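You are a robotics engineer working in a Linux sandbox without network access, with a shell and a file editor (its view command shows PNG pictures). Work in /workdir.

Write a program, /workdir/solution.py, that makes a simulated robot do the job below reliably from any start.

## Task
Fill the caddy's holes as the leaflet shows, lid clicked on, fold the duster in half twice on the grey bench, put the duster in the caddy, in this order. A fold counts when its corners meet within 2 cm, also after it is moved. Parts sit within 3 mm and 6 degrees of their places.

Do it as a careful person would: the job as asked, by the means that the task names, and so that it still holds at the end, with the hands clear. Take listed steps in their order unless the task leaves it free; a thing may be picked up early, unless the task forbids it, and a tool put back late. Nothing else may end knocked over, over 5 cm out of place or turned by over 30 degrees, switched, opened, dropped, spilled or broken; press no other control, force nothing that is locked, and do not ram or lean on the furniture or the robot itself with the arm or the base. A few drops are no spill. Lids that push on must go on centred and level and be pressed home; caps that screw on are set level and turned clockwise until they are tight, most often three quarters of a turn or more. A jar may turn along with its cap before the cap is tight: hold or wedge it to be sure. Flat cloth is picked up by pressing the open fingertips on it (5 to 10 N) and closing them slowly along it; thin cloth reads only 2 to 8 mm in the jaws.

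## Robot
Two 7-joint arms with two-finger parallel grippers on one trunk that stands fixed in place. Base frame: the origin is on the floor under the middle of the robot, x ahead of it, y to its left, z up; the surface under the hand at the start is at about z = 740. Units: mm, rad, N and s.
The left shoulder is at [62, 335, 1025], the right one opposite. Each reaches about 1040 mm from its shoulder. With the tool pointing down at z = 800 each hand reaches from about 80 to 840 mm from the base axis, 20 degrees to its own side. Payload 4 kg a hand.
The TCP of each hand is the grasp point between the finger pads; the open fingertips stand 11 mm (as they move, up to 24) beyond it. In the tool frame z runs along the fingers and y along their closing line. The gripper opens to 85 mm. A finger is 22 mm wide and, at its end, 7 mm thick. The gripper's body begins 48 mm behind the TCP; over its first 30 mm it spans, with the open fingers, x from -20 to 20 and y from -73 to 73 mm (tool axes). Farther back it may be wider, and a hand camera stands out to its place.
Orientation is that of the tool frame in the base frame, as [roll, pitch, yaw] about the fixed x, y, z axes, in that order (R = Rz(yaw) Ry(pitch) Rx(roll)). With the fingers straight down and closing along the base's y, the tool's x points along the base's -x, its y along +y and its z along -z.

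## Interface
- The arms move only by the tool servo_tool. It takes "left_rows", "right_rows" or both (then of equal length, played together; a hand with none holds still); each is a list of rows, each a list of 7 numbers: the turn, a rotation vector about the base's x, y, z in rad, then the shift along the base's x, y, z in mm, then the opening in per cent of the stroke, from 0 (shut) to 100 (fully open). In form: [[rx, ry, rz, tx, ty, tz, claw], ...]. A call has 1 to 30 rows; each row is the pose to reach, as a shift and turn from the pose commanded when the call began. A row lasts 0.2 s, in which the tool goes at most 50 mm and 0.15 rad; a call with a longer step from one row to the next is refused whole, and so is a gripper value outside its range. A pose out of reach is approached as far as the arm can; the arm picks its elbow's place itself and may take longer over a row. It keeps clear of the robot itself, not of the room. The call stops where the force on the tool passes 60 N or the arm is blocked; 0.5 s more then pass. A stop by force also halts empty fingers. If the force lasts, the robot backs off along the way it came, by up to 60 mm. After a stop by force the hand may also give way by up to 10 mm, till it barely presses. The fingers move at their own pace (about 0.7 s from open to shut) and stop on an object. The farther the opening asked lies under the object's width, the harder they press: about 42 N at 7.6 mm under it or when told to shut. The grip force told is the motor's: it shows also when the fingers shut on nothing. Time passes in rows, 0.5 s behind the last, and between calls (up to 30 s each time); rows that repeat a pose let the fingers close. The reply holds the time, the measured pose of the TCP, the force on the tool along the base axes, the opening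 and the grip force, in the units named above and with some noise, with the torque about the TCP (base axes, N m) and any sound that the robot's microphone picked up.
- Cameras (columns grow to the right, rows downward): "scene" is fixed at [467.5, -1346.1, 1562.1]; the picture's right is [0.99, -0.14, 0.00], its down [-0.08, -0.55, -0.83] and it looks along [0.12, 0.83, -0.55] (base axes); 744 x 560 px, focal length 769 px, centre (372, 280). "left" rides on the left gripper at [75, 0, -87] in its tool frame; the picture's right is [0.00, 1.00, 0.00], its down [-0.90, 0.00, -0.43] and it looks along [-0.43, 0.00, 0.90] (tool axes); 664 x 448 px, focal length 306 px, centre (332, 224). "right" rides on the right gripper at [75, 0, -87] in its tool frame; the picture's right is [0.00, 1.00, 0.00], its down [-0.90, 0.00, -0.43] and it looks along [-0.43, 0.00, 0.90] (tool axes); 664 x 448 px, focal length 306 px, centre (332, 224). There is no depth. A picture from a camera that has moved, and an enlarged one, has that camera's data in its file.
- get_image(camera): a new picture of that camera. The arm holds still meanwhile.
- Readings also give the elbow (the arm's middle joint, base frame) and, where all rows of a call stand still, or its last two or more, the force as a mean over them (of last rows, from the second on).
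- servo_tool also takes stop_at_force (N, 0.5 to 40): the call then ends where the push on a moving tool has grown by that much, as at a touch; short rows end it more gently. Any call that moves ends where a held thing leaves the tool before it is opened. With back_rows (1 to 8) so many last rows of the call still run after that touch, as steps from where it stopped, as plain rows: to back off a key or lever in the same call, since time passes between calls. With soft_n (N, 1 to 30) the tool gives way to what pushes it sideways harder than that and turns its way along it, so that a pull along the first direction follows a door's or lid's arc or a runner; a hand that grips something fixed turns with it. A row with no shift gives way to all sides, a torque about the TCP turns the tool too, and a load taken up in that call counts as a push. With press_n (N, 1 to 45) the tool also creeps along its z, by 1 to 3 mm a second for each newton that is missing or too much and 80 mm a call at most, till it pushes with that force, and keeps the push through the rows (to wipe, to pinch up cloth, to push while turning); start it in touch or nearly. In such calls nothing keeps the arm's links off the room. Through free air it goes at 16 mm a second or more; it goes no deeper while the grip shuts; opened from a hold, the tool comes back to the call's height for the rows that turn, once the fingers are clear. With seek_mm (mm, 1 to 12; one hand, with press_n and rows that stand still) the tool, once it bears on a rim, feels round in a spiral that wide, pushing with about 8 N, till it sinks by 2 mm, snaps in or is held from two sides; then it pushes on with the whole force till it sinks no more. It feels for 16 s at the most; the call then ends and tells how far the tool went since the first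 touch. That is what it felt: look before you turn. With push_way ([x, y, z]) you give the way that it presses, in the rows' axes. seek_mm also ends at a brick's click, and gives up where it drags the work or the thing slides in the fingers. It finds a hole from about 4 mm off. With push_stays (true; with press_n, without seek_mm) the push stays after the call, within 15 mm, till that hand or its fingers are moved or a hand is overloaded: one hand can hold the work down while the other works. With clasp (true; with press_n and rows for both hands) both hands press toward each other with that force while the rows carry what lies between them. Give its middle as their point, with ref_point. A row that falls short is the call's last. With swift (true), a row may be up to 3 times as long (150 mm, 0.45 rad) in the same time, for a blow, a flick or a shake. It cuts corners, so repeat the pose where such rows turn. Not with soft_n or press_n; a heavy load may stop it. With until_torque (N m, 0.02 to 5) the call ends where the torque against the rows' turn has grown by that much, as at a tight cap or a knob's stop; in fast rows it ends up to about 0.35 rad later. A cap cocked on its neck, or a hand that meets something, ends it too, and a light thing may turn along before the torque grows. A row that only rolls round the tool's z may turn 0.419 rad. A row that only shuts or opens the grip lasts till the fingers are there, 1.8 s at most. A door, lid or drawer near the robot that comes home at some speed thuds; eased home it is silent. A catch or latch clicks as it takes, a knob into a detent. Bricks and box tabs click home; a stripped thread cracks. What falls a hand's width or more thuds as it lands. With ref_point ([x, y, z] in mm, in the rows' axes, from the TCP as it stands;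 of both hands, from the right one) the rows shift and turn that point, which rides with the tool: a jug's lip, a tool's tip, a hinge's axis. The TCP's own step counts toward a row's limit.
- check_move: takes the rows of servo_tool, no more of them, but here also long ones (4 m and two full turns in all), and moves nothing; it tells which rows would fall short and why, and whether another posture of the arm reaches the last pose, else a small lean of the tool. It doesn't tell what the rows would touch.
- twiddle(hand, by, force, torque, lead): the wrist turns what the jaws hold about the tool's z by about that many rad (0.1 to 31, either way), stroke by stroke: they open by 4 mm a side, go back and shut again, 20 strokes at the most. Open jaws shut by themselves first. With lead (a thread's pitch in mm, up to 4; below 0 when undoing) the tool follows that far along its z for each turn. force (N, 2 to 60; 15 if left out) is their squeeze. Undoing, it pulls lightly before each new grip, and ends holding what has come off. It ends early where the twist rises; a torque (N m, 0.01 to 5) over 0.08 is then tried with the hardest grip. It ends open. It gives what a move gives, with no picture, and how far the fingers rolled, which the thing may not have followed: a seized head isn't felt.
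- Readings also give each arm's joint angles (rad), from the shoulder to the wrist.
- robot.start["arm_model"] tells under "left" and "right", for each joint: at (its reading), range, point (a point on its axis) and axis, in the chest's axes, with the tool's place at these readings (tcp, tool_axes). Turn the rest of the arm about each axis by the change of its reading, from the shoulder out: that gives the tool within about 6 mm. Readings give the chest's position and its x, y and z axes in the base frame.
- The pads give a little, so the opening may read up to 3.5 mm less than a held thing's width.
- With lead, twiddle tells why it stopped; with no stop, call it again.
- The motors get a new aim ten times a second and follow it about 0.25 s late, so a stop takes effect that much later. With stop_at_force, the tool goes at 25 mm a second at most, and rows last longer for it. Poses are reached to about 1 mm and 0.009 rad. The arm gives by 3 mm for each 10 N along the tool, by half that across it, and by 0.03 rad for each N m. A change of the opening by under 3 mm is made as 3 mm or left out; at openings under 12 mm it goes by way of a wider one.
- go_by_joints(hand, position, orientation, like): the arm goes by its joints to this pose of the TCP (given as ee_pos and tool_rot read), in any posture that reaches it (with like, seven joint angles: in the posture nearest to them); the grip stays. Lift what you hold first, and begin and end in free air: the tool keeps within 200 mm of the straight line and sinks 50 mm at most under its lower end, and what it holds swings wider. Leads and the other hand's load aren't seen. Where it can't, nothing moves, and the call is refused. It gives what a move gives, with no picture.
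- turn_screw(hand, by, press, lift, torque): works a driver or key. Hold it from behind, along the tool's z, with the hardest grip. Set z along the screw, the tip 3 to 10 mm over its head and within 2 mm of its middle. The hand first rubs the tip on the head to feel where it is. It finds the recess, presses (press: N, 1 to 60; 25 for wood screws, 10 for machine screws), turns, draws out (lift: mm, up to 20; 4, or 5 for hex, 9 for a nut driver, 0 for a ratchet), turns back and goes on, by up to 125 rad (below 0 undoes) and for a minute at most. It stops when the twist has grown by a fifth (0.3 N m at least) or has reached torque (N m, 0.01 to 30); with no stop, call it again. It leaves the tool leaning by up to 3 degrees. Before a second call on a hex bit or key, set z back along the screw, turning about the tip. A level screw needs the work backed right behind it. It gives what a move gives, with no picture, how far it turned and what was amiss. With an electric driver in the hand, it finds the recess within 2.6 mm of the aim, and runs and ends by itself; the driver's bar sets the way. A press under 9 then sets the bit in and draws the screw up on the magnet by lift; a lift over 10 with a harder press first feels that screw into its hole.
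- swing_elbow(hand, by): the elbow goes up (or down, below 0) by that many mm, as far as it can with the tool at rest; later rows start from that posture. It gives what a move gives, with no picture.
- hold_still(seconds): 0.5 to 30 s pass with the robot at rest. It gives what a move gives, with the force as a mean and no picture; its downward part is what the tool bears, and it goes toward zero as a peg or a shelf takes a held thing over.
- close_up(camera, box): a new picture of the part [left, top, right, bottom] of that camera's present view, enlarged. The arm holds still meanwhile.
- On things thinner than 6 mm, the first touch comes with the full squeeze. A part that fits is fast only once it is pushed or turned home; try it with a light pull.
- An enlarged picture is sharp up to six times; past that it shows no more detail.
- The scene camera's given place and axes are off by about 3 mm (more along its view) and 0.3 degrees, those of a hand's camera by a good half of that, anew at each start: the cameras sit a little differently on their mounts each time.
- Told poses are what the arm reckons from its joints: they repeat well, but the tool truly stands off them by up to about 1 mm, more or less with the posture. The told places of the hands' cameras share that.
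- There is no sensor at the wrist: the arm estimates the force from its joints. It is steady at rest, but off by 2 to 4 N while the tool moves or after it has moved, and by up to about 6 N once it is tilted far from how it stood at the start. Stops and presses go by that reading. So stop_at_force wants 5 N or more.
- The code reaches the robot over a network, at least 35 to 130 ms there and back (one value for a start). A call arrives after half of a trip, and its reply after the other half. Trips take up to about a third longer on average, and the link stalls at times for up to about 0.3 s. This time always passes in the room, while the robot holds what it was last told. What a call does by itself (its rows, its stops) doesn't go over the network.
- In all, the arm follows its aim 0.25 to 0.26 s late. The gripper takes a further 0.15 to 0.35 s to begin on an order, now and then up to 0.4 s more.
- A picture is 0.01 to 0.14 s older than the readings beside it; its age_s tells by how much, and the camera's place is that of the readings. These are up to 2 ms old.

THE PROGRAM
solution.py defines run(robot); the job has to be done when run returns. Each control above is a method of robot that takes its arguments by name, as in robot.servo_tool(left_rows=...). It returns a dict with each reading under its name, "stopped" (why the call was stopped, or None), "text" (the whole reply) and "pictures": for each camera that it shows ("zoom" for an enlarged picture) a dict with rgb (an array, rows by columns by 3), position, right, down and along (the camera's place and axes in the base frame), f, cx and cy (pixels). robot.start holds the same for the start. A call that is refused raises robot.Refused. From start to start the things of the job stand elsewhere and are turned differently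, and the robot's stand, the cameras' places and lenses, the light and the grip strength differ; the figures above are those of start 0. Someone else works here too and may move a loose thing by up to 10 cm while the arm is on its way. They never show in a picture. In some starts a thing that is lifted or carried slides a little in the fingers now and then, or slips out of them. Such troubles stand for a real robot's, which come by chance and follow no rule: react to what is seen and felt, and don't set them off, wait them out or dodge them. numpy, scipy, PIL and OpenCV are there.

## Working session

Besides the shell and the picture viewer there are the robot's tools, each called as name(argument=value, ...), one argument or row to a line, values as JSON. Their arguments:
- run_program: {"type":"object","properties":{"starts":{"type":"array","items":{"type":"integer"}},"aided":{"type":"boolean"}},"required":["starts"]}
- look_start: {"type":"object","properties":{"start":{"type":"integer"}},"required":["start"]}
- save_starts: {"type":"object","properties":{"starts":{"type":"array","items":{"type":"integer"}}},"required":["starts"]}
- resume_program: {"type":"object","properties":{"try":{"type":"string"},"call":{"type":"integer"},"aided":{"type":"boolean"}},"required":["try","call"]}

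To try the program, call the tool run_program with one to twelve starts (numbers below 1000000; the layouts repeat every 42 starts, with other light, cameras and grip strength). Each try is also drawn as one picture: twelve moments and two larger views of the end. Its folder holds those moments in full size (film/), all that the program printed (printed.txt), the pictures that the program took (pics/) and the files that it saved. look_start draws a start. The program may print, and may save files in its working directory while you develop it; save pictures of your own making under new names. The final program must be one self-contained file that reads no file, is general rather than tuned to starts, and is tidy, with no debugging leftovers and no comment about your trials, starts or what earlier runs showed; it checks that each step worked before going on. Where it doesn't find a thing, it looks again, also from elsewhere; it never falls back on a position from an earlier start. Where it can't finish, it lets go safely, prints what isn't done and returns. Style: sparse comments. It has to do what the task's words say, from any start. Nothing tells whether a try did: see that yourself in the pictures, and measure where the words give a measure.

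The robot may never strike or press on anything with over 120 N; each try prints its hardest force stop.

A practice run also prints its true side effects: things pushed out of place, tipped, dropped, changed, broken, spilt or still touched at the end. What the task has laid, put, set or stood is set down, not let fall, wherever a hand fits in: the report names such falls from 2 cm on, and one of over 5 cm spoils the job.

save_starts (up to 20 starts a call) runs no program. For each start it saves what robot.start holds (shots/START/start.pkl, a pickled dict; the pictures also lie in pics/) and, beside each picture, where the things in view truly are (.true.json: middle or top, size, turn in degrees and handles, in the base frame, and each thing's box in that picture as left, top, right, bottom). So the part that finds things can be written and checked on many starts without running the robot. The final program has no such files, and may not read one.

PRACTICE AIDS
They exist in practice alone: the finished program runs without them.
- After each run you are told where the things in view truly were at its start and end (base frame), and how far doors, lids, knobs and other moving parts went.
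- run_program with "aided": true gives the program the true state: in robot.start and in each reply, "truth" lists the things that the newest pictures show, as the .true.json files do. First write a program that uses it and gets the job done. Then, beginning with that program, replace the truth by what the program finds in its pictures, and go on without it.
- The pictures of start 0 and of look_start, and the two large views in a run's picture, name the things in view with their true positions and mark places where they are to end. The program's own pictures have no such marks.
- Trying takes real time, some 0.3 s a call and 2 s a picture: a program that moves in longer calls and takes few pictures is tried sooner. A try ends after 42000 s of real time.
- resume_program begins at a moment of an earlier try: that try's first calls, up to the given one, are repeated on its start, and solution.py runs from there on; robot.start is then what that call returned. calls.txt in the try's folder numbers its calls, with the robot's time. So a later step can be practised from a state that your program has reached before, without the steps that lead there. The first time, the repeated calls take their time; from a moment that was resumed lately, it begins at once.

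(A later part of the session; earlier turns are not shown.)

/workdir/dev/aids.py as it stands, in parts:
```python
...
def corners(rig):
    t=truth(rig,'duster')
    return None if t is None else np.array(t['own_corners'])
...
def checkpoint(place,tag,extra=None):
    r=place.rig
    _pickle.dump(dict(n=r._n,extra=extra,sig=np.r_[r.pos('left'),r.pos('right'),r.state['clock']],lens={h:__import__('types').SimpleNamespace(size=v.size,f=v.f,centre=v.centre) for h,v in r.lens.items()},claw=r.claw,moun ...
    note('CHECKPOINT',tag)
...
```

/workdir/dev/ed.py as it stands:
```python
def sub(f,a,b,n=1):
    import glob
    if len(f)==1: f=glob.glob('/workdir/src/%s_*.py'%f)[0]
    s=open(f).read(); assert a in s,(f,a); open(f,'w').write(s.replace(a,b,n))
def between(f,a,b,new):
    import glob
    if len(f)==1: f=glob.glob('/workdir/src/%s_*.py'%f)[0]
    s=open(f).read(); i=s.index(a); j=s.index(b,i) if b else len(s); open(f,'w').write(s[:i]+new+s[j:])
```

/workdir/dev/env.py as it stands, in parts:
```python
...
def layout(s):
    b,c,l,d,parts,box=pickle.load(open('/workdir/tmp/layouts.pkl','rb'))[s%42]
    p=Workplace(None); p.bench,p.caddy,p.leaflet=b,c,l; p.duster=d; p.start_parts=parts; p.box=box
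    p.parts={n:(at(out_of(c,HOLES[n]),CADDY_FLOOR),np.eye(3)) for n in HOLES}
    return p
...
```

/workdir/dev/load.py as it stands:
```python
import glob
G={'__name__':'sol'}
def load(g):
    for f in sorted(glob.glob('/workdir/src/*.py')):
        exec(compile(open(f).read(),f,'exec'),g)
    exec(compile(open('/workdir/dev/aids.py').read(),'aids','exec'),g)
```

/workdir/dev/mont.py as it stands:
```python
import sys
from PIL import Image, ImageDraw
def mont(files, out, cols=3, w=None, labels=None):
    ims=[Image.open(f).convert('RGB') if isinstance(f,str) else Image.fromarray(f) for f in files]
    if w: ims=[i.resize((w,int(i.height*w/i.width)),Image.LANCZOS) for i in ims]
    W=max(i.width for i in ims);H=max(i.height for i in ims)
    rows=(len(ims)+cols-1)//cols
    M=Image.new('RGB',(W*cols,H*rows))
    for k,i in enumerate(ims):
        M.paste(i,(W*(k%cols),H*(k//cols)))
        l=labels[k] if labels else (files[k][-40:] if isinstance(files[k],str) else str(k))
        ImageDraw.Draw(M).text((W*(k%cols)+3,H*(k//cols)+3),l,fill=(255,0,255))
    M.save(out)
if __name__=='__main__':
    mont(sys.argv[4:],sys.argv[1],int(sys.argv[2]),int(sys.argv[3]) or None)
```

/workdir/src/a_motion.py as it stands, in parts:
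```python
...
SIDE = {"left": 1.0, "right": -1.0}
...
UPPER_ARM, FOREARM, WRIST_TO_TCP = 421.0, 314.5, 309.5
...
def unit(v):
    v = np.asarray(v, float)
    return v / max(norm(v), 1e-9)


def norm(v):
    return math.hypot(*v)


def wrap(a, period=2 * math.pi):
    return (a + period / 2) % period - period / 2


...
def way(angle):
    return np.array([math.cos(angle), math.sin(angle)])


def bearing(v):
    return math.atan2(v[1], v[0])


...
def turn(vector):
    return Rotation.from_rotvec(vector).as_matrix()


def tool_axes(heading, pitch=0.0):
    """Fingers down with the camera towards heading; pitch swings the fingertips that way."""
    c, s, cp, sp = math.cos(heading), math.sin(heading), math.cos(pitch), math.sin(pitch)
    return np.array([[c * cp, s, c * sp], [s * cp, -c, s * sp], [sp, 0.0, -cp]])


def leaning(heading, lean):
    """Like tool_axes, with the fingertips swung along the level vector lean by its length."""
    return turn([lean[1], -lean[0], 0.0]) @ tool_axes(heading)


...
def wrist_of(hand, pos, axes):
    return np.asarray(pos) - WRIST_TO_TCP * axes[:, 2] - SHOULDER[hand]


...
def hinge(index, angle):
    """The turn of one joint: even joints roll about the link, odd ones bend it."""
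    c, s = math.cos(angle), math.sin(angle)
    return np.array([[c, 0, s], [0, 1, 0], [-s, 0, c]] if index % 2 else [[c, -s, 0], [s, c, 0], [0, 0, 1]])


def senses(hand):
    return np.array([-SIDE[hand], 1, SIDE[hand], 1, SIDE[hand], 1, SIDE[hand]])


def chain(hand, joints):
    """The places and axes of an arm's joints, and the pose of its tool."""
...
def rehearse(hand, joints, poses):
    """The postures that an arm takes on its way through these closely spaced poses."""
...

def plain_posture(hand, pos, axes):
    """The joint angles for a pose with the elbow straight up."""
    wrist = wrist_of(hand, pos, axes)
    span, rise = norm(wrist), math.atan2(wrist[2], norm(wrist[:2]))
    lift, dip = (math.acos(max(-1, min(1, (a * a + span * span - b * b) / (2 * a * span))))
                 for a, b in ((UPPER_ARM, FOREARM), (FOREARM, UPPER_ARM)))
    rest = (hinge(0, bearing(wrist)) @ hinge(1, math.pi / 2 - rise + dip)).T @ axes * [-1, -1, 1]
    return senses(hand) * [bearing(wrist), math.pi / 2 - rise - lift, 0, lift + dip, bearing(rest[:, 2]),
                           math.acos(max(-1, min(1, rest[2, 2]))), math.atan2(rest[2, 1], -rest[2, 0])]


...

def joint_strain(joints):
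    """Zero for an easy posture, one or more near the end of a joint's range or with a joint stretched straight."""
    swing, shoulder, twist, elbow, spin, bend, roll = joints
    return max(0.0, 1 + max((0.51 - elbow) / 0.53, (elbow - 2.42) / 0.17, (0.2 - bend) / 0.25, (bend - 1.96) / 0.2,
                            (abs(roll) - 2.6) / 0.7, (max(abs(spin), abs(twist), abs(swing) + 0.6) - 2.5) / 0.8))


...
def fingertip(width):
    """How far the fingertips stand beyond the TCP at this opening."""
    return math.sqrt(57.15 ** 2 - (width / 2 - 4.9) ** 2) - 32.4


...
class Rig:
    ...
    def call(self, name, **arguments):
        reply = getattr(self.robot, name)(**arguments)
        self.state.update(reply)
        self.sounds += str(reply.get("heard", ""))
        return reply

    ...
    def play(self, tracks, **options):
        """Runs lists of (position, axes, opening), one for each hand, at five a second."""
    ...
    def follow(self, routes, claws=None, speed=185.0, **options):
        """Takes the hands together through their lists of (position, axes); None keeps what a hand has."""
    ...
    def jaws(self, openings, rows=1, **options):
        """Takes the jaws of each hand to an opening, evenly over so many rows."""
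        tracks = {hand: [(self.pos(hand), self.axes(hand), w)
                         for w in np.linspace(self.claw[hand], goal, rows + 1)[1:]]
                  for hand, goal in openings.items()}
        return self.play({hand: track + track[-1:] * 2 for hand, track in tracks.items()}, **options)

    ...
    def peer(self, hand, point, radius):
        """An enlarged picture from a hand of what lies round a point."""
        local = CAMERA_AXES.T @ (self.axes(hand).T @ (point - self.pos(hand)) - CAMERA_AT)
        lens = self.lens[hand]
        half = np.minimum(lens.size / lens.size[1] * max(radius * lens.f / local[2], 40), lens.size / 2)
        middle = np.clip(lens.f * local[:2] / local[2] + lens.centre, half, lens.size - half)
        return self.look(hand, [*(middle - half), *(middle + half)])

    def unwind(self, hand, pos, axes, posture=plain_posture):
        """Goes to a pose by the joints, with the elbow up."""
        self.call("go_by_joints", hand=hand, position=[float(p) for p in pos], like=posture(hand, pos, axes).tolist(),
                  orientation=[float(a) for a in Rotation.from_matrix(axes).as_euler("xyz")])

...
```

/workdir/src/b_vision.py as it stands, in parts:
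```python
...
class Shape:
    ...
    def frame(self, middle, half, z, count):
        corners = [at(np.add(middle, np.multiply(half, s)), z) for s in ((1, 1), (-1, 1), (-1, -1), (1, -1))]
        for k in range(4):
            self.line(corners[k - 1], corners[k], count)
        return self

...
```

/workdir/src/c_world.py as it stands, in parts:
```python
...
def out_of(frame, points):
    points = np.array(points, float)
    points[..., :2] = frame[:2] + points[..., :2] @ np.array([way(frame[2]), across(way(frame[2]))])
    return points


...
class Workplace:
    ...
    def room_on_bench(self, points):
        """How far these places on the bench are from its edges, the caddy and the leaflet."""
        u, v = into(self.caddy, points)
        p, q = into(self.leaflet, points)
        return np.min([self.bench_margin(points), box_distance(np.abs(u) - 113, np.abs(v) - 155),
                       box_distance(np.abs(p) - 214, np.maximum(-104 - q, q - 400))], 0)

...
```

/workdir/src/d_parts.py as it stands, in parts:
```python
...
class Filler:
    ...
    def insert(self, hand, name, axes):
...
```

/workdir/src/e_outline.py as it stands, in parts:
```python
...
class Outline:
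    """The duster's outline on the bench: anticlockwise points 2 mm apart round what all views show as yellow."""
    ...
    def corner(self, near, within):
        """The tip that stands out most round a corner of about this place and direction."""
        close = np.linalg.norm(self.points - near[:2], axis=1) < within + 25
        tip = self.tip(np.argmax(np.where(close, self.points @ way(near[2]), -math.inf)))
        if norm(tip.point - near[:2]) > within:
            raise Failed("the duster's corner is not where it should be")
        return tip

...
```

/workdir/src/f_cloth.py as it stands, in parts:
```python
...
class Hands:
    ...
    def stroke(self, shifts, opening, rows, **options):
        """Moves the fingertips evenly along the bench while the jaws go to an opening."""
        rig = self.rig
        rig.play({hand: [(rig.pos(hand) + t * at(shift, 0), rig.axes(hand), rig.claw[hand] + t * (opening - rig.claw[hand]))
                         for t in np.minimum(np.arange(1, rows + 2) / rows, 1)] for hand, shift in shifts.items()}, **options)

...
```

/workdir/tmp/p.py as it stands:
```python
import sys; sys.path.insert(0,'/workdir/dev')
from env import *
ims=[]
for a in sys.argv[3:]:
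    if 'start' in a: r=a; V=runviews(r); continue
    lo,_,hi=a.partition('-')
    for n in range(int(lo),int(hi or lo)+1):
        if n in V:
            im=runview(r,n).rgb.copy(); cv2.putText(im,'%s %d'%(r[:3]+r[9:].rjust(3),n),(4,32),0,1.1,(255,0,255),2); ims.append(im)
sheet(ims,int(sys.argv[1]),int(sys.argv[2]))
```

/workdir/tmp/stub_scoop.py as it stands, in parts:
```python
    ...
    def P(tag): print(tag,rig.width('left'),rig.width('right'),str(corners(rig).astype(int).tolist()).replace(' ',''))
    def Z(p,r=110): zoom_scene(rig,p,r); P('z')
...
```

View /workdir/tmp/a.png

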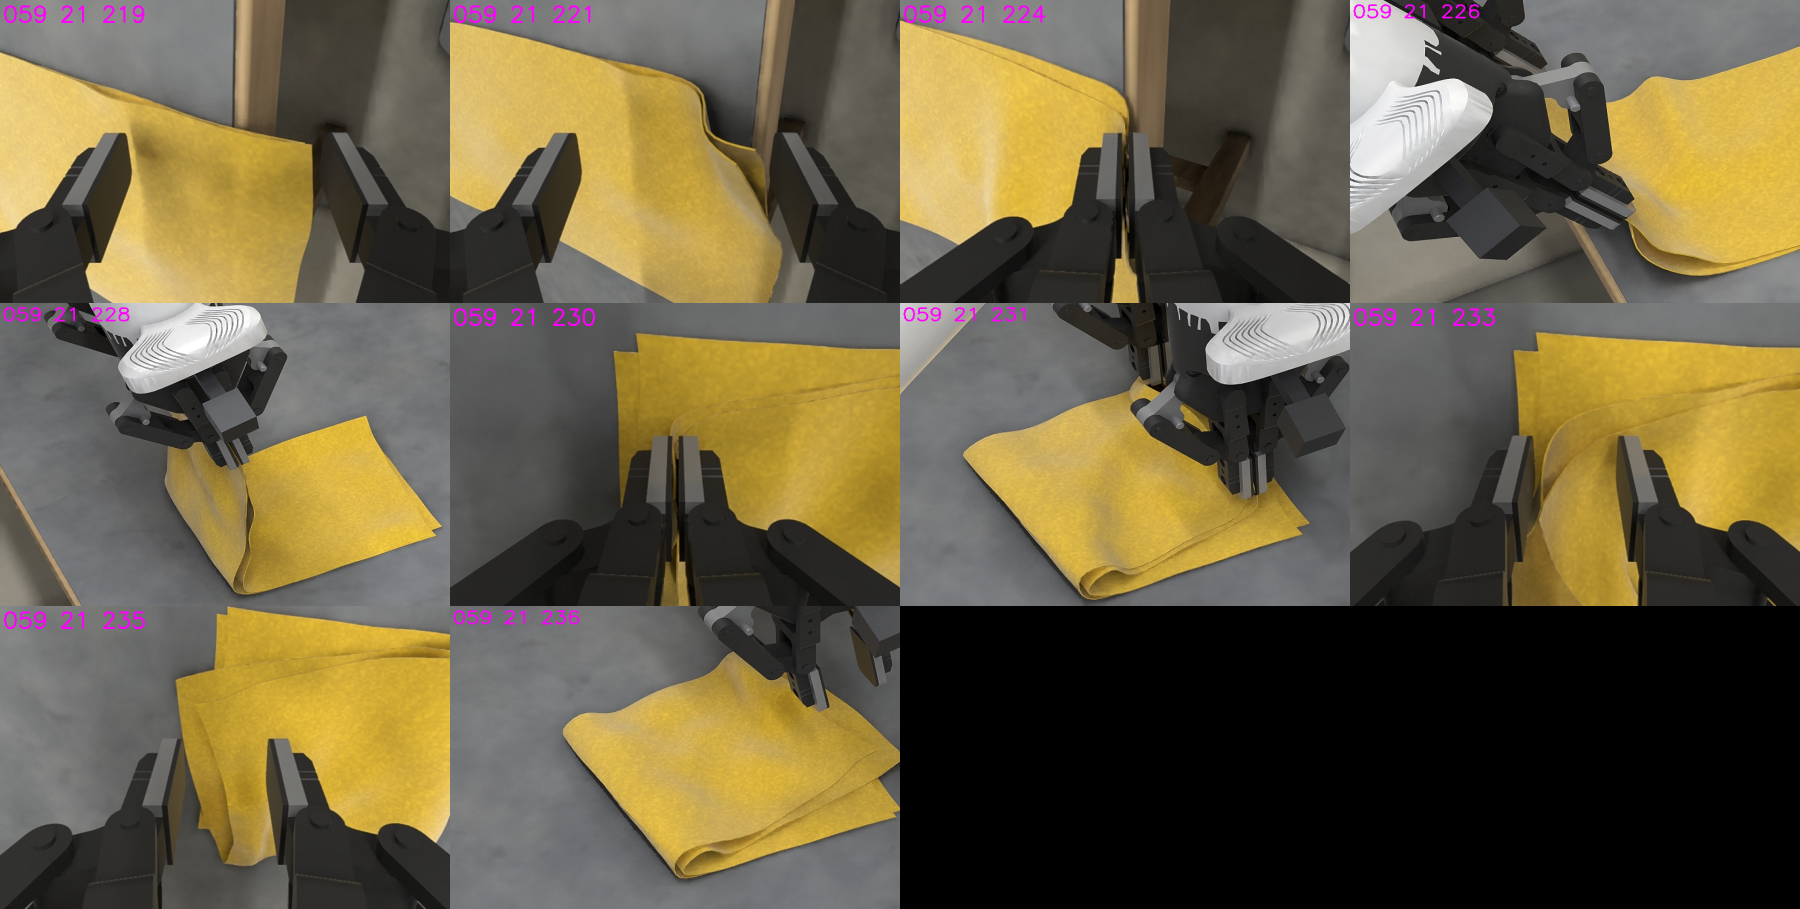

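```bash
cd /workdir && cat dev/env.py; cat tmp/g_midline.py | sed -n 1,400p | grep -n "def " ; cat runs/042_start21/solution.py
```

```text
import sys,pickle,json,glob,os; sys.path.insert(0,'/workdir/dev')
import load; load.load(globals())
from mont import mont
from PIL import Image
def mkview(d):
    v=View.__new__(View); v.__dict__.update(d); return v
def fileview(png):
    d=json.load(open(png[:-4]+'.json')); d['rgb']=np.array(Image.open(png).convert('RGB')); return View(d)
def true_of(s):
    T={}
    for k in (s%42,s%42+42,s%42+84):
        for f in glob.glob(f'/workdir/shots/{k}/pics/*.true.json'):
            for t in json.load(open(f))['things']: T[t['name']]=t
    return T
def mkview(d,cast=None):
    return View(dict(rgb=d['rgb'],position=d['origin'],right=d['frame'][:,0],down=d['frame'][:,1],along=d['frame'][:,2],f=d['f'],cx=d['centre'][0]+.5,cy=d['centre'][1]+.5),cast)
def draw(im,v,shape,origins,axes,col=(0,255,0),k=1):
    p,t,seen=shape.outline(v,origins,axes)
    for q in v.project(p[0][seen[0]]):
        if abs(q).max()<5000: cv2.circle(im,tuple(np.round(((q+.5)*k-.5)*16).astype(int).tolist()),16,col,-1,cv2.LINE_AA,4)
    return im
def runviews(run):
    out={}
    with open(f'/workdir/runs/{run}/views.pkl','rb') as f:
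        while True:
            try: r=pickle.load(f)
            except EOFError: break
            out[r[0]]=r
    return out
def runfile(run,n):
    fs=sorted(f for f in glob.glob(f'/workdir/runs/{run}/pics/*.png') if not os.path.basename(f).startswith('000_'))
    fs.sort(key=lambda f:int(os.path.basename(f).split('_')[0]))
    ks=sorted(runviews(run)); return fs[len(fs)-len(ks)+ks.index(n)]
def runview(run,n):
    r=runviews(run)[n]; f=runfile(run,n)
    d=json.load(open(f[:-4]+'.json')); d['rgb']=np.array(Image.open(f).convert('RGB')); v=View(d,r[3])
    if r[2]: v.ride(*r[2])
    v.state=r[4]; v.cam=r[1]; v.hand=r[2]
    return v
def sheet(ims,cols,w=500,out='/workdir/tmp/a.png'):
    h=int(w*ims[0].shape[0]/ims[0].shape[1]); ims=[cv2.resize(np.ascontiguousarray(i),(w,h),interpolation=cv2.INTER_AREA) for i in ims]
    ims+= [0*ims[0]]*(-len(ims)%cols)
    Image.fromarray(np.vstack([np.hstack(ims[i:i+cols]) for i in range(0,len(ims),cols)])).save(out)
def layout(s):
    b,c,l,d,parts,box=pickle.load(open('/workdir/tmp/layouts.pkl','rb'))[s%42]
    p=Workplace(None); p.bench,p.caddy,p.leaflet=b,c,l; p.duster=d; p.start_parts=parts; p.box=box
    p.parts={n:(at(out_of(c,HOLES[n]),CADDY_FLOOR),np.eye(3)) for n in HOLES}
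    return p
def plan_im(p,polys=(),label=''):
    im=np.full((200,300,3),255,np.uint8); f=lambda q:np.c_[160-np.array(q)[:,1]/6.2,195-np.array(q)[:,0]/6.2].astype(np.int32)
    R=lambda fr,a,b,c=None:out_of(fr,[(a,b),(-a,b),(-a,-b if c is None else c),(a,-b if c is None else c)])
    cv2.polylines(im,[f(R(p.bench,360,620))],True,(0,0,0)); cv2.fillPoly(im,[f(R(p.caddy,113,155))],(200,150,90)); cv2.fillPoly(im,[f(R(p.caddy,113,-71,-155))],(130,60,30)); cv2.fillPoly(im,[f(R(p.leaflet,210,100))],(150,150,255))
    cv2.fillPoly(im,[f(p.box)],(240,220,0))
    for q in f(list(p.start_parts.values())): cv2.circle(im,tuple(q.tolist()),3,(0,0,200),-1)
    for h in HANDS: cv2.circle(im,tuple(f([SHOULDER[h]])[0].tolist()),int(712/6.2),(0,180,0))
    for q in polys: cv2.polylines(im,[f(q)],True,(255,0,0))
    cv2.putText(im,label,(2,12),0,0.45,(255,0,255)); return im
def looks(run,cams=('left',),r=260,mark=True):
    ims=[]
    for n,rec in sorted(runviews(run).items()):
        if rec[1] not in cams: continue
        v=runview(run,n); t=[t for t in v.state.get('truth') or [] if t['name']=='duster']
        if rec[1]=='scene':
            h=v.rgb.shape[0]; im=cv2.resize(v.rgb[:,(v.rgb.shape[1]-h)//2:][:,:h],(520,520))
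        else:
            y=v.yellow()
            if y.sum()<800 or v.origin[2]<1000 or v.f>345: continue
            c=v.on_level(np.argwhere(y).mean(0)[::-1],742) if not t else t[0]['centre']
            s=np.linspace(r,-r,520); P=at(c,742)+np.dstack([*np.meshgrid(s,s,indexing='ij'),np.zeros((520,520))])
            im=cv2.remap(v.rgb,v.project(P).astype(np.float32),None,cv2.INTER_CUBIC)
            if t and mark:
                for i,k in enumerate(t[0]['own_corners']):
                    q=v.on_level(v.project(np.array(k)),742); cv2.circle(im,(int(260-(q[1]-c[1])*260/r),int(260-(q[0]-c[0])*260/r)),4,[(255,0,0),(0,160,0),(0,0,255),(255,255,255)][i],-1)
        cv2.putText(im,'%s %d'%(run,n),(4,22),0,0.7,(255,0,255),2); ims.append(im)
    return ims
7:    def __init__(self, place):
14:    def best_frame(self, depth, width, wrists, yaws):
19:        def spots(point):
31:    def lookout(self, hand, point):
42:    def look(self, z=CLOTH_Z):
54:    def corner_spot(self, tip, edge):
58:    def doubt(self, tip):
61:    def edge_passes(self, outline, tips):
79:    def choose(self, passes):
91:    def trail(self, plan, start, goal, length, drag, slack):
96:        def stop(frame, height, back=0.0):
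100:        def set_span(span):
121:    def lay_out(self, outline):
136:    def spread(self):
150:    def fold(self, line, frame):
169:    def sight_corner(self, hand, near):
173:    def plough(self, hand, corner, axes):
188:    def fold_again(self, strip):
203:        def stop(frame, ahead, height):
222:    def stow(self, packet):
import os; os.environ['OPENBLAS_NUM_THREADS']='1'
import sys; sys.path.insert(0,'/workdir/dev')
import load; load.load(globals())
def run(robot):
    place=restore(robot); d=Duster(place); d.middle,line=place.extra; h,rig=d.hands,d.rig
    rig._sv=View(__import__('pickle').load(open('/workdir/shots/%d/start.pkl'%(startno()%42),'rb'))['pictures']['scene'])
    def P(tag): print(tag,rig.width('left'),rig.width('right'),str(corners(rig).astype(int).tolist()).replace(' ',''))
    def Z(p,r=110): zoom_scene(rig,p,r); P('z')
    def pose(xy,z,head,pitch,w=3): return tip_pose(at(xy,740+z),tool_axes(head,pitch),w)
    e=expno(); away=(np.array([170.,-760,950]),tool_axes(-0.8))
    h.opening=72; PRESS['press_n']=11; passes=[]
    for start,onward in itertools.product((line,line+[0,0,math.pi]),(1,-1)):
        spots={hd:at(out_of(start,(0,onward*(HALF-30)*SIDE[hd])),start[2]+math.pi/2) for hd in HANDS}
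        swing=wrap(math.pi/2-start[2])
        passes.append(Pass(0,{},spots,start,at((315-35+HALF,110),start[2]+swing)))
    c=d.choose(passes,1); plan=c.spots
    h.go(h.over(plan,70),h.opening); Z0={hd:np.zeros(2) for hd in HANDS}
    for _ in range(3):
        try: h.pinch(plan,Z0); break
        except Failed: print('again'); h.lift(HANDS,-38,60); h.stroke(Z0,h.opening,9,**PRESS); h.lift(HANDS,20)
    d.hold={hd:moved(at(h.tip(hd),s[2]),c.start,np.zeros(3)) for hd,(s,_) in plan.items()}; d.length=HALF
    d.hoist(c.start,ahead(c.goal,-HALF-45)); print(h.tension())
    h.sweep(d.stops(c.goal,(-HALF-45,HALF+8),(-148,134),(-22,20),(0,4)),100); P('laid')
    rig.jaws(dict.fromkeys(HANDS,14),1)
    rig.follow({hd:[(rig.pos(hd)+at(u*way(c.goal[2]),z),None) for u,z in ((10,10),(50,10),(55,90))] for hd in HANDS},dict.fromkeys(HANDS,30),60)
    d.middle=ahead(c.goal,-43)[:2]; h.withdraw()
    strip,size=d.look(CLOTH_Z+1).box(0); print(strip,size); Z(at(d.middle,740),150)
    checkpoint(place,'once',(d.middle,strip))
```

```bash
cd /workdir && cat > tmp/k2.py <<'E'
import sys; sys.path.insert(0,'/workdir/dev')
from env import *
out=[]
for s in range(42):
    p=layout(s); E=p.bench[0]-360
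    ys=np.arange(-700,900,5.); ok=np.array([p.room_on_bench(np.c_[np.linspace(E+15,E+310,30),np.full(30,y)]).min()>10 for y in ys])
    lab,n=ndimage.label(ok); iv=[(int(ys[lab==k][0]),int(ys[lab==k][-1])) for k in range(1,n+1) if (lab==k).sum()>30]
    out.append((int(E),s,iv,out_of(p.caddy,TRAY_MIDDLE[:2]).astype(int).tolist()))
for o in sorted(out): print(*o)
E
python3 tmp/k2.py; sed -n 50,168p tmp/g_midline.py
```

```text
215 1 [(-700, -495), (-90, 475)] [504, -328]
215 3 [(-685, -505), (-145, 525)] [487, -303]
215 9 [(-635, -385), (-125, 575)] [524, -249]
215 18 [(-365, 525)] [500, -507]
215 39 [(-325, 525)] [540, -485]
265 7 [(-220, 575)] [505, -454]
265 12 [(-270, 425)] [547, -402]
265 19 [(-305, 475)] [490, -475]
265 29 [(-270, 425)] [491, -438]
265 31 [(-635, -455), (-50, 575)] [521, -289]
265 32 [(-220, 575)] [516, -350]
315 5 [(-330, 425)] [545, -562]
315 6 [(-270, 475)] [571, -503]
315 10 [(-315, 575)] [612, -450]
315 16 [(-300, 475)] [524, -429]
315 17 [(-635, -455), (-110, 575)] [593, -326]
315 21 [(-225, 425)] [583, -462]
315 23 [(-220, 475)] [575, -436]
315 27 [(-215, 525)] [530, -411]
315 34 [(-305, 475)] [576, -543]
315 36 [(-285, 40), (310, 895)] [560, 178]
315 37 [(-210, 525)] [603, -363]
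315 38 [(-150, 575)] [625, -358]
365 4 [(-335, 425)] [673, -515]
365 13 [(-260, 525)] [547, -481]
365 20 [(-700, -430), (-60, 475)] [647, -207]
365 22 [(-60, 675)] [639, -285]
365 24 [(-585, -345), (10, 625)] [601, -123]
365 26 [(-325, 475)] [657, -455]
365 28 [(-270, 475)] [577, -499]
365 30 [(-255, 525)] [604, -487]
365 40 [(-110, 575)] [635, -279]
365 41 [(-320, 525)] [571, -445]
415 0 [(-350, 475)] [595, -520]
415 8 [(-205, 525)] [673, -416]
415 11 [(-700, -535), (-135, 475)] [642, -372]
415 14 [(-95, 575)] [694, -263]
415 25 [(-285, 425)] [625, -515]
415 35 [(-325, 475)] [675, -546]
465 2 [(-170, 575)] [628, -382]
465 15 [(-700, -450), (-135, 475)] [670, -297]
465 33 [(-155, 575)] [647, -323]
        note("", *[self.rig.peer(h, at(self.middle, z), np.linalg.norm(outline.points - self.middle, axis=1).max()) and "" for h in HANDS])
        cnote(self, "LOOK area %.2f" % (outline.area / CLOTH ** 2))
        return outline

    def corner_spot(self, tip, edge):
        side = math.copysign(math.pi / 4, wrap(tip.outward - edge))
        return at(tip.point - (self.hands.opening / 2 + 8) * way(tip.outward - side) - 22 * way(tip.outward + side), tip.outward + side)

    def doubt(self, tip):
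        return tip.doubt + 0.7 * sum(norm(tip.point - spot) < 25 for spot in self.tried)

    def edge_passes(self, outline, tips):
        """Ways to take the duster by what may be neighbouring corners and lay it out, as (cost, tips, spots, start, goal)."""
        for first, second in itertools.permutations(tips, 2):
            chord = norm(second.point - first.point)
            start = at((first.point + second.point) / 2, bearing(second.point - first.point) - math.pi / 2)
            beyond = into(start, outline.points)[0]
            if chord > 160 and beyond.max() < 30 - beyond.min():
                skew = abs(wrap(first.outward - start[2] + math.pi / 4)) + abs(wrap(second.outward - start[2] - math.pi / 4))
                again = all(any(norm(tip.point - spot) < 80 for spot in self.released) for tip in (first, second))
                cost = self.doubt(first) + self.doubt(second) + 0.4 * skew + max(0, 280 - chord) / 22 + beyond.max() / 50
                cost += 2.5 * (chord > CLOTH + 15) + 3 * again
                for hands, yaw in ((HANDS[::-1], self.square[2]), (HANDS, self.square[2] + math.pi)):
                    swing = wrap(yaw - start[2])
                    spots = {hand: self.corner_spot(tip, start[2]) for hand, tip in zip(hands, (first, second))}
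                    if abs(swing) < 1.9:
                        goal = at(self.square[:2] + (HALF - 45) * way(yaw), start[2] + swing)
                        yield cost + 0.1 * swing ** 2, (first, second), spots, start, goal

    def choose(self, passes):
        """The cheapest of these passes that the hands can make, with its plan in place of its spots."""
        best = (math.inf,)
        for cost, held, spots, start, goal in sorted(passes, key=lambda option: option[0]):
            if cost < best[0]:
                effort, plan = self.hands.plan(spots, {hand: moved(spot, start, goal) for hand, spot in spots.items()})
                best = cheapest([best, (cost + 0.25 * effort, held, plan, start, goal)])
        if best[0] == math.inf:
            raise Failed("no hand gets at the duster")
        note("PASS", "".join(h[0] for h in best[2]), best[0], [tipinfo(self.rig, t) for t in best[1]], "|", best[3], best[4])
        return best[1:]

    def trail(self, plan, start, goal, length, drag, slack):
        """Lifts the pinched duster clear, takes up the slack between the hands and trails it onto the bench."""
        hands, spots = self.hands, {hand: spot.copy() for hand, (spot, _) in plan.items()}
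        length += np.mean([into(start, spot)[0] for spot in spots.values()]) - hands.opening / 2

        def stop(frame, height, back=0.0):
            frame = frame - at(back * way(frame[2]), 0)
            return height, {hand: moved(spot, start, frame) for hand, spot in spots.items()}

        def set_span(span):
            line = spots["left"][:2] - spots["right"][:2]
            for hand in HANDS:
                spots[hand][:2] += SIDE[hand] * (span - norm(line)) / 2 * unit(line)
        first, top = goal - at((length + drag) * way(goal[2]), 0), length + 35
        above = at((start[:2] + self.middle) / 2, start[2])
        hands.sweep([stop(above + t * (first - above), h * top) for t, h in ((0, 0.6), (0.33, 1), (0.67, 1), (1, 1))])
        span = norm(hands.tip("left") - hands.tip("right"))
        widest = span + slack
        for _ in range(5):
            if span < widest - 5 and hands.tension() < 2.6:
                set_span(min(widest, span + 70))
                hands.sweep([stop(first, top)], 20, stop_at_force=6)
                span = norm(hands.tip("left") - hands.tip("right"))
                note("span", span, hands.tension())
        set_span(span - 2 * max(0, hands.tension() - 2.5))
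        cnote(self, "hang")
        low = 0.14 * length
        hands.sweep([stop(first, length + 8), stop(goal, length - low, length - low + 0.3 * drag), stop(goal, 20, 22), stop(goal, 4)], 100)
        cnote(self, "laid")

    def lay_out(self, outline):
        """Takes the duster up by the likeliest corners and lays it out again."""
        hands = self.hands
        hands.opening = RNG.choice([58, 68])
        held, plan, start, goal = self.choose(self.edge_passes(outline, outline.tips()))
        self.tried = self.tried[-3:] + [tip.point for tip in held]
        hands.pinch(plan)
        self.released = []
        self.trail(plan, start, goal, CLOTH, DRAG, 1.3 * CLOTH - norm(held[0].point - held[1].point))
        self.middle = goal[:2] - (HALF - 45) * way(goal[2])
        self.released = [hands.tip(hand)[:2] for hand in HANDS]
        onward = {hand: (hands.opening / 2 + 4) * way(goal[2]) for hand in plan}
        hands.stroke(onward, min(STROKE, hands.opening + 6), 9, press_n=5, push_way=DOWN)
        hands.lift(plan)

    def spread(self):
        """Lays the duster out until more than half of it lies flat, and returns the frame of its middle line."""
        for attempt in range(8):
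            try:
                outline = self.look()
                line = outline.flat_half()
                if line is not None:
                    return line
                self.lay_out(outline)
            except Failed as trouble:
                note("TROUBLE", trouble)
                self.hands.let_go(self.square[:2])
        raise Failed("the duster could not be spread")

    def fold(self, line, frame):
        """Takes the duster up along its middle line, lays it down doubled and returns its frame, turned to the fold."""
        hands, passes = self.hands, []
        hands.opening = 66
        for start, onward in itertools.product((line, line + [0, 0, math.pi]), (1, -1)):
            spots = {hand: at(out_of(start, (0, onward * (HALF - 24) * SIDE[hand])), start[2] + math.pi / 2) for hand in HANDS}
            swing = wrap(frame[2] - start[2])
            goal = at(out_of(frame, (HALF / 2 - 35, 0)), start[2] + swing)
            if abs(swing) < 2:
                passes.append((0.3 * swing ** 2, (), spots, start, goal))
        _, plan, start, goal = self.choose(passes)
        hands.pinch(plan)
        self.trail(plan, start, goal, HALF, 45, 0)
        self.rig.jaws(dict.fromkeys(HANDS, 14), 1)
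        self.rig.follow({hand: [(self.rig.pos(hand) + at(u * way(goal[2]), z), None) for u, z in ((10, 14), (50, 14), (55, 70))] for hand in HANDS},
                        dict.fromkeys(HANDS, 30), 60)
        self.middle = goal[:2] - (HALF / 2 - 35) * way(goal[2])
        return self.look(CLOTH_Z + 1).box(goal[2])
```

```bash
cd /workdir && python3 - <<'E'
import sys; sys.path.insert(0,'dev')
from ed import *
import re
s=open('src/a_motion.py').read()
a=s.index('def plain_posture'); b=s.index('def joint_strain')
s=s[:a]+'''def ball_joint(frame):
    """The roll, bend and roll that make up a turn."""
    return bearing(frame[:, 2]), math.acos(max(-1, min(1, frame[2, 2]))), math.atan2(frame[2, 1], -frame[2, 0])


def plain_posture(hand, pos, axes, swivel=0.0):
    """The joint angles for a pose with the elbow straight up, or swung outward by swivel."""
    wrist = wrist_of(hand, pos, axes)
    span, rise = norm(wrist), math.atan2(wrist[2], norm(wrist[:2]))
    lift, dip = (math.acos(max(-1, min(1, (a * a + span * span - b * b) / (2 * a * span))))
                 for a, b in ((UPPER_ARM, FOREARM), (FOREARM, UPPER_ARM)))
    shoulder = bearing(wrist), math.pi / 2 - rise - lift, 0
    upper = hinge(0, shoulder[0]) @ hinge(1, shoulder[1])
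    if swivel:
        upper = turn(-SIDE[hand] * swivel * unit(wrist)) @ upper
        shoulder = ball_joint(upper)
    return senses(hand) * [*shoulder, lift + dip, *ball_joint((upper @ hinge(1, lift + dip)).T @ axes * [-1, -1, 1])]


def backhand_posture(hand, pos, axes, swivel):
    """Like plain_posture, with the wrist bent the other way."""
    return wrap(plain_posture(hand, pos, axes, swivel) * [1, 1, 1, 1, 1, -1, 1] + [0, 0, 0, 0, math.pi, 0, math.pi])


'''+s[b:]
s=s.replace('''axes, posture=plain_posture):
        """Goes to a pose by the joints, with the elbow up."""
        self.call("go_by_joints", hand=hand, position=[float(p) for p in pos], like=posture(hand, pos, axes).tolist(),''','''axes, posture=None):
        """Goes to a pose by the joints, into a posture or else with the elbow up."""
        posture = plain_posture(hand, pos, axes) if posture is None else posture
        self.call("go_by_joints", hand=hand, position=[float(p) for p in pos], like=posture.tolist(),''')
open('src/a_motion.py','w').write(s)
E
cat > tmp/k1.py <<'E'
import sys; sys.path.insert(0,'/workdir/dev')
import load; load.load(globals())
np.set_printoptions(precision=2,suppress=True,linewidth=200)
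def jaw(hd,x,y,z,t,w):
    a=turn([0,-t,0])@tool_axes(SIDE[hd]*math.pi/2); n=np.array([-math.cos(t),0,-math.sin(t)])
    return np.array([x,y*SIDE[hd],740+z])-w/2*n-fingertip(w)*a[:,2],a
hd='right'; Y=62
for sw in (0.3,0.6):
  for E in (215,315,465):
    tau=0.38 if E<240 else 0.5; back={215:-.7,315:-.6,465:-.2}[E]
    far=E+140
    st=[(E-30,120,tau,60),(E-18,-22,tau,60),(E-13,3,tau,60),(E-13,3,tau,2),(E-10,90,0.3,2),(E+10,140,0,2),(far-60,100,back/2,2),(far-20,22,back,2)]
    j=backhand_posture(hd,*jaw(hd,st[0][0],Y,*st[0][1:]),sw)
    print('E',E,'sw',sw,j,chain(hd,j)[0][3].astype(int),norm(chain(hd,j)[2]-jaw(hd,st[0][0],Y,*st[0][1:])[0]))
    for k,(a,b) in enumerate(zip(st,st[1:])):
        ps=[jaw(hd,q[0],Y,*q[1:]) for q in np.linspace(a,b,12)]
        j=rehearse(hd,j,ps)[-1]
        if k in (0,2,4,5,6): print('   ',k,j,chain(hd,j)[0][3].astype(int))
E
python3 tmp/k1.py
```

```text
E 215 sw 0.3 [ 0.7   0.33 -0.93  2.32 -2.24 -0.87 -0.72] [ 163 -242 1423] 3.1776437161565096e-14
    0 [ 0.96  0.8  -0.63  2.44 -1.51 -0.81 -1.47] [ 233  -84 1319]
    2 [ 1.01  0.73 -0.68  2.45 -1.64 -0.81 -1.44] [ 209  -91 1338]
    4 [ 0.12  0.43 -1.18  2.13 -2.63 -0.91 -0.03] [ 233 -309 1408]
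    5 [-0.01  0.84 -1.11  1.82 -2.66 -1.14  0.31] [ 373 -334 1306]
    6 [ 0.01  1.24 -1.01  1.43 -2.69 -1.41  0.55] [ 458 -326 1160]
E 315 sw 0.3 [ 0.59  0.37 -0.81  2.3  -2.   -0.85 -0.69] [ 187 -244 1416] 3.481659405224491e-13
    0 [ 0.76  0.84 -0.6   2.39 -1.35 -0.92 -1.36] [ 288 -114 1305]
    2 [ 0.81  0.79 -0.64  2.41 -1.44 -0.92 -1.36] [ 266 -113 1321]
    4 [ 0.03  0.56 -1.1   1.95 -2.55 -1.01  0.17] [ 281 -323 1382]
    5 [-0.01  0.91 -1.04  1.56 -2.6  -1.29  0.46] [ 392 -332 1283]
    6 [ 0.06  1.27 -0.96  1.12 -2.63 -1.57  0.69] [ 460 -305 1150]
E 465 sw 0.3 [ 0.36  0.48 -0.64  2.07 -1.95 -0.72 -0.29] [ 242 -261 1398] 2.1316282072803006e-14
    0 [ 0.48  0.83 -0.46  2.12 -1.33 -0.69 -0.9 ] [ 335 -186 1308]
    2 [ 0.51  0.78 -0.48  2.17 -1.38 -0.7  -0.91] [ 318 -185 1324]
    4 [ 0.04  0.73 -0.92  1.55 -2.53 -1.17  0.49] [ 341 -317 1338]
    5 [ 0.08  0.95 -0.87  1.24 -2.51 -1.32  0.66] [ 402 -303 1268]
    6 [ 0.13  1.18 -0.83  0.97 -2.49 -1.41  0.79] [ 446 -280 1183]
E 215 sw 0.6 [ 0.48  0.53 -1.34  2.32 -2.11 -1.12 -0.92] [ 249 -232 1388] 0.0
    0 [ 0.76  0.95 -0.95  2.44 -1.53 -1.1  -1.45] [ 307  -94 1270]
    2 [ 0.82  0.89 -1.    2.45 -1.64 -1.1  -1.46] [ 283  -91 1290]
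    4 [ 0.01  0.72 -1.56  2.13 -2.34 -1.15 -0.4 ] [ 336 -327 1342]
    5 [-0.1   1.09 -1.45  1.82 -2.38 -1.35  0.01] [ 430 -368 1220]
    6 [-0.07  1.43 -1.33  1.43 -2.42 -1.56  0.33] [ 475 -359 1084]
E 315 sw 0.6 [ 0.34  0.57 -1.24  2.3  -1.89 -1.13 -0.82] [ 273 -255 1380] 6.355287432313019e-14
    0 [ 0.56  0.99 -0.92  2.39 -1.38 -1.2  -1.29] [ 358 -142 1255]
    2 [ 0.61  0.95 -0.96  2.41 -1.46 -1.21 -1.32] [ 339 -133 1271]
    4 [-0.09  0.79 -1.45  1.95 -2.3  -1.22 -0.11] [ 357 -355 1321]
    5 [-0.09  1.09 -1.35  1.56 -2.36 -1.45  0.25] [ 432 -364 1218]
    6 [-0.    1.39 -1.25  1.12 -2.39 -1.68  0.53] [ 474 -331 1099]
E 465 sw 0.6 [ 0.1   0.64 -1.07  2.07 -1.78 -1.   -0.4 ] [ 311 -305 1361] 1.214175959108492e-13
    0 [ 0.24  0.98 -0.85  2.12 -1.32 -1.   -0.79] [ 399 -248 1259]
    2 [ 0.26  0.93 -0.88  2.17 -1.36 -1.02 -0.83] [ 386 -243 1275]
    4 [-0.07  0.88 -1.22  1.55 -2.3  -1.32  0.31] [ 383 -352 1293]
    5 [-0.01  1.07 -1.16  1.24 -2.28 -1.44  0.52] [ 429 -332 1227]
    6 [ 0.06  1.27 -1.1   0.97 -2.25 -1.51  0.69] [ 461 -304 1148]
```

```bash
cd /workdir && echo 0 > tmp/exp; cat tmp/head.py - > solution.py <<'E'
    tau,depth,back,hr,rise=[(0.5,14,-0.6,22,15),(0.38,18,-0.25,28,18),(0.5,24,-0.6,20,22)][e]
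    E=315.; over=22+(depth-14)/2; Y={'left':82.,'right':-42.}; X=dict.fromkeys(HANDS,0.)
    ax=lambda hd,t:leaning(SIDE[hd]*math.pi/2,np.array([t,0]))
    def jaw(hd,x,z,t,w):
        a=ax(hd,t); n=np.array([-math.cos(t),0,-math.sin(t)])
        return np.array([X[hd]+x,Y[hd],740+z])-w/2*n-fingertip(w)*a[:,2],a
    def go(*st,w,sp=60,**o): rig.follow({hd:[jaw(hd,*s,max(w,2)) for s in st] for hd in HANDS},dict.fromkeys(HANDS,w),sp,**o)
    def look(hs=HANDS): [rig.peer(hd,h.tip(hd),50) for hd in hs]
    def sight(x,yaw,z):
        out={}
        for hd in HANDS:
            c=np.array([x,Y[hd]+14*SIDE[hd],SIDE[hd]*yaw]); v=rig.peer(hd,at(c,z),70)
            out[hd]=Outline([v],c[:2],z,least=300).corner(c,40).point
        print(out); return out
    go((420,60,0.15),w=4,sp=185); go((420,8,0.15),w=4); go((420,3,0.15),w=4,sp=14)
    PR={**PRESS,'press_n':5}; rig.jaws(dict.fromkeys(HANDS,4),1,**PR)
    h.stroke({hd:np.array([E-over-363,0]) for hd in HANDS},4,8,**PR); h.lift(HANDS,130); P('dragged')
    W=min(84,(depth+18)/math.sin(tau))
    for hd in HANDS: q=jaw(hd,E-over-10,120,tau,W); rig.unwind(hd,*q,backhand_posture(hd,*q,0.3))
    go((E-over-15,25,tau),w=W,sp=100)
    for hd,c in sight(E-over,2.36,736).items(): X[hd],Y[hd]=c[0]+depth*math.sin(tau),c[1]-14*SIDE[hd]
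    lo=-depth*math.cos(tau)
    go((-14,lo-8,tau),(-2,lo-14,tau),w=W); go((0,lo-5,tau),(2+rise/10,lo+rise,tau),w=W,sp=25); look(); P('up')
    n=int(W/3.3); ws=[*np.linspace(W,0,n+1)[1:],0,0,0]; lag=np.interp(np.arange(len(ws))-0.5,[0,n],[W,0])
    rig.play({hd:[(*jaw(hd,2+rise/10+max(0,5-l/2),lo+rise+max(0,3-l/4),tau,max(l,2)),w) for w,l in zip(ws,lag)] for hd in HANDS}); look(); P('shut')
    X=dict.fromkeys(HANDS,0.); s=(Y['left']-Y['right'])/2; Y={hd:20+s*SIDE[hd] for hd in HANDS}
    go((E-5,80,0.3),(E-5,165,0.1),(E+60,150,0),w=0,sp=90); P('high')
    far=sight(corners(rig)[:,0].max(),0.78,741)
    for hd,c in far.items(): X[hd],Y[hd]=c[0]-depth-8,far['right'][1]+14+s+s*SIDE[hd]
    go((-65,110,back/2),(-20,55,back),(0,hr,back),w=0,sp=70); look(); Z(np.array([X['right']-50,0,760]),100)
    X={hd:x-1 for hd,x in X.items()}
    rig.follow({hd:[(rig.pos(hd)+[u,0,z],None) for u,z in ((0,0),(0,0),(0,1),(3,4),(depth+15,4),(depth+20,70))] for hd in HANDS},dict.fromkeys(HANDS,26),40); look(); Z(np.array([X['right']-50,0,760]),100)
    checkpoint(place,'twice',(np.array([X['right']-55,20]),line))
E
cp solution.py tmp/stub_scoop.py
```

```text
(no output)
```

resume_program(
  try="044_start21",
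  call=207,
  aided=true,
)

```text
start 21: the program ran to its end; ended at 442 s after 29 calls; force stops 0; side effects: none; picture: runs/060_start21/film.png
truly, at the start (base frame, mm): wooden caddy middle [560.0, -427.0, 757.0], turned -147.0 degrees; blue polish can middle [440.0, 119.0, 761.0], turned -165.0 degrees; white lime stick middle [455.0, -145.0, 768.0], turned 70.0 degrees; red rouge bar middle [416.0, -15.0, 771.0], turned 55.0 degrees; dabbing brush middle [384.0, -122.0, 781.0], turned -94.0 degrees; can lid middle [436.0, 245.0, 745.0], turned -158.0 degrees; duster middle [651.0, 141.0, 760.0], its own corners [[682.0, 242.0, 741.0], [663.0, 145.0, 741.0], [612.0, 3.0, 741.0], [648.0, 116.0, 756.0]], 19% lying open; grey bench top [675.0, -180.0, 740.0], turned -90.0 degrees; caddy top [583.0, -462.0, 746.0], turned -147.0 degrees
truly, at the end (base frame, mm): wooden caddy middle [560.0, -427.0, 757.0], turned -147.0 degrees; blue polish can middle [561.0, -292.0, 767.0], turned 139.0 degrees; white lime stick middle [505.0, -328.0, 774.0], turned 73.0 degrees; red rouge bar middle [463.0, -357.0, 777.0], turned 33.0 degrees; dabbing brush middle [423.0, -382.0, 788.0], turned -91.0 degrees; can lid middle [561.0, -292.0, 786.0], turned -169.0 degrees; duster middle [446.0, 14.0, 744.0], its own corners [[520.0, -62.0, 741.0], [511.0, -61.0, 741.0], [514.0, -58.0, 741.0], [518.0, -61.0, 742.0]], 26% lying open; grey bench top [675.0, -180.0, 740.0], turned -90.0 degrees; caddy top [583.0, -463.0, 746.0], turned -147.0 degrees; leaflet middle [883.0, -241.0, 873.0], turned -98.0 degrees
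dragged 3.6 4.4 [[295,-54,739],[606,-69,741],[612,-64,741],[297,-55,738]]
{'left': array([302.3,  97.8]), 'right': array([295.6, -51. ])}
up 67.1 66.8 [[300,-53,757],[606,-69,741],[612,-64,741],[301,-53,755]]
shut 2.1 2.1 [[305,-55,759],[604,-70,741],[610,-64,741],[306,-54,757]]
high 2.1 2.1 [[376,-57,903],[509,-63,741],[515,-57,741],[376,-56,902]]
{'left': array([522.8,  83.8]), 'right': array([513.9, -55.7])}
z 2.1 2.1 [[500,-59,772],[511,-61,741],[514,-58,741],[499,-58,772]]
z 26.0 26.0 [[520,-62,741],[511,-61,741],[514,-58,741],[518,-61,742]]
```

```bash
cd /workdir && python3 tmp/p.py 4 450 060_start21 208-250
```

```text
(no output)
```

View /workdir/tmp/a.png

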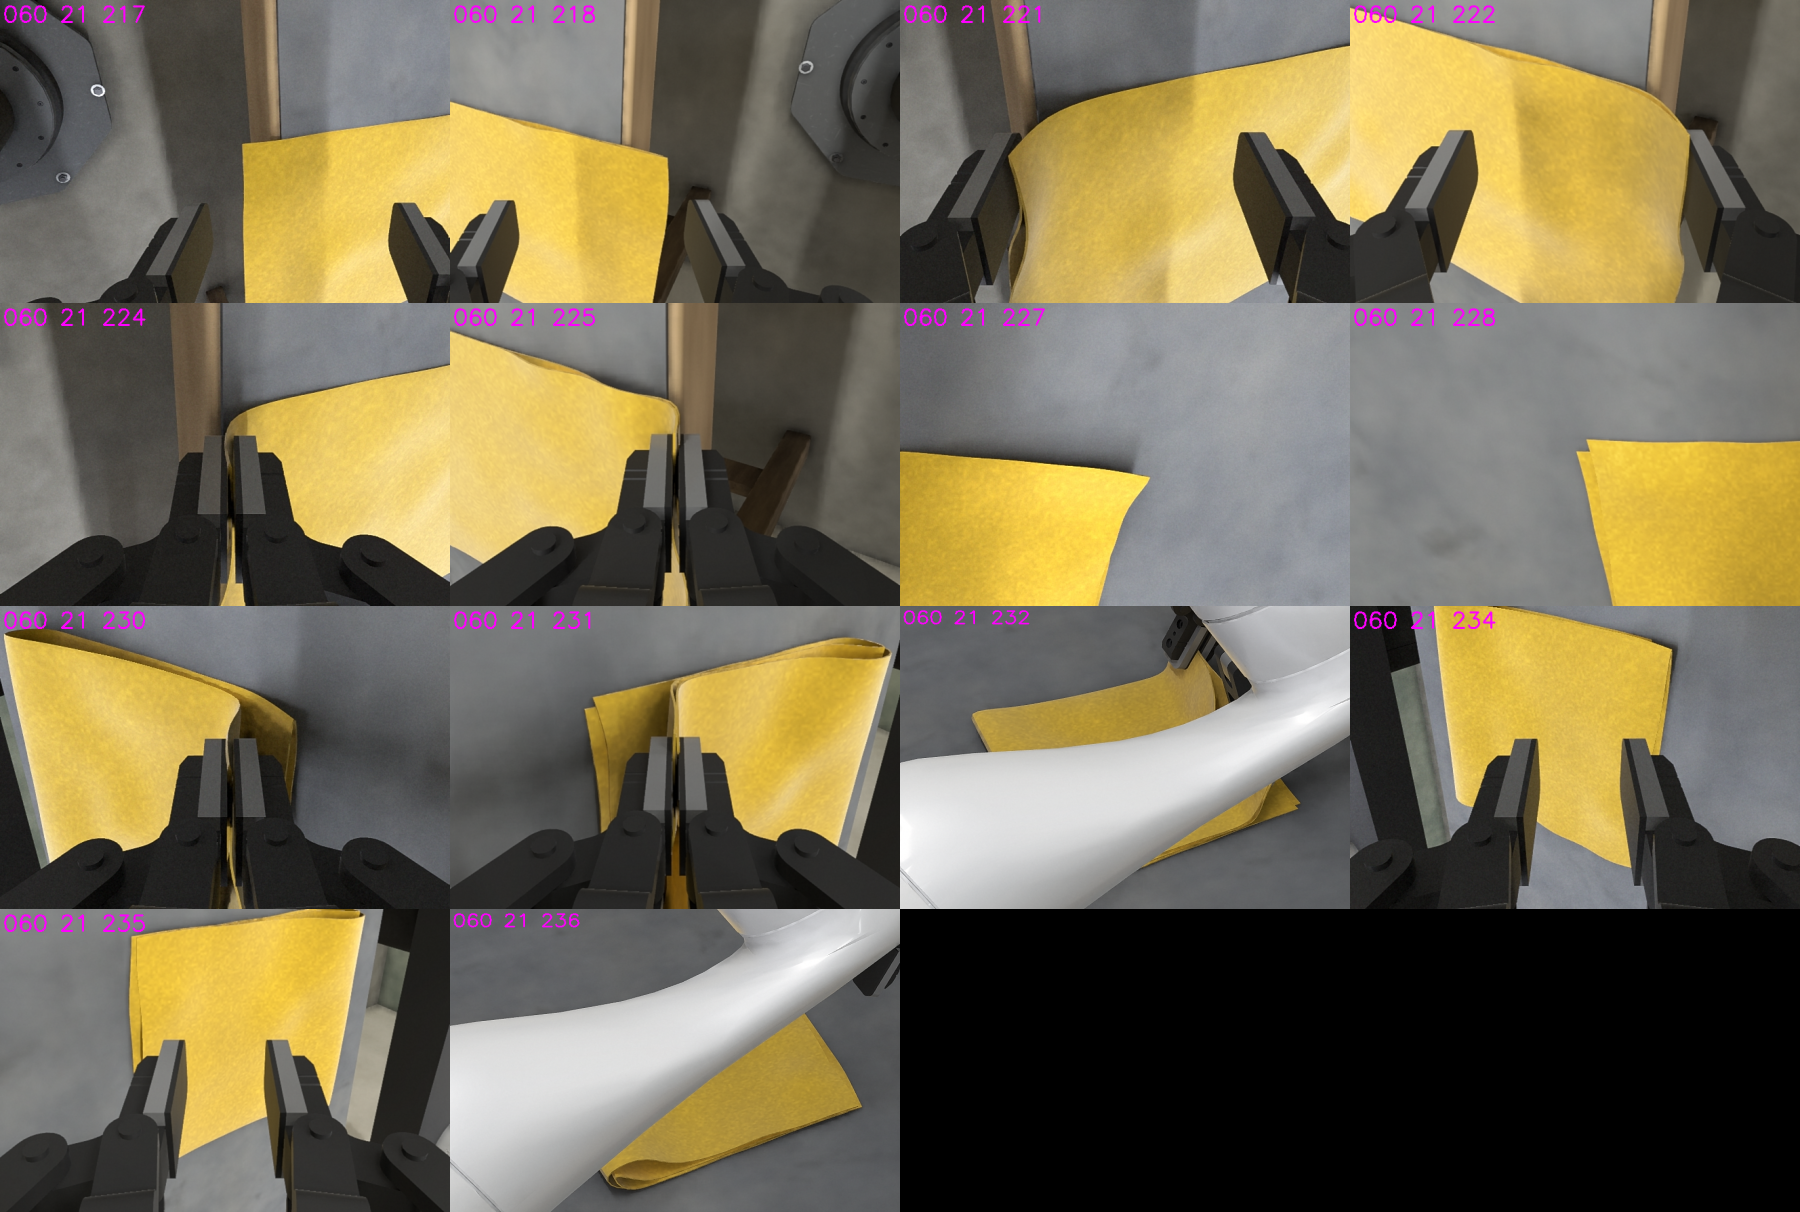

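```bash
cd /workdir; tail -3 runs/060_start21/calls.txt
```

```text
234 441.8 s close_up
235 442.0 s close_up
236 442.1 s close_up
```

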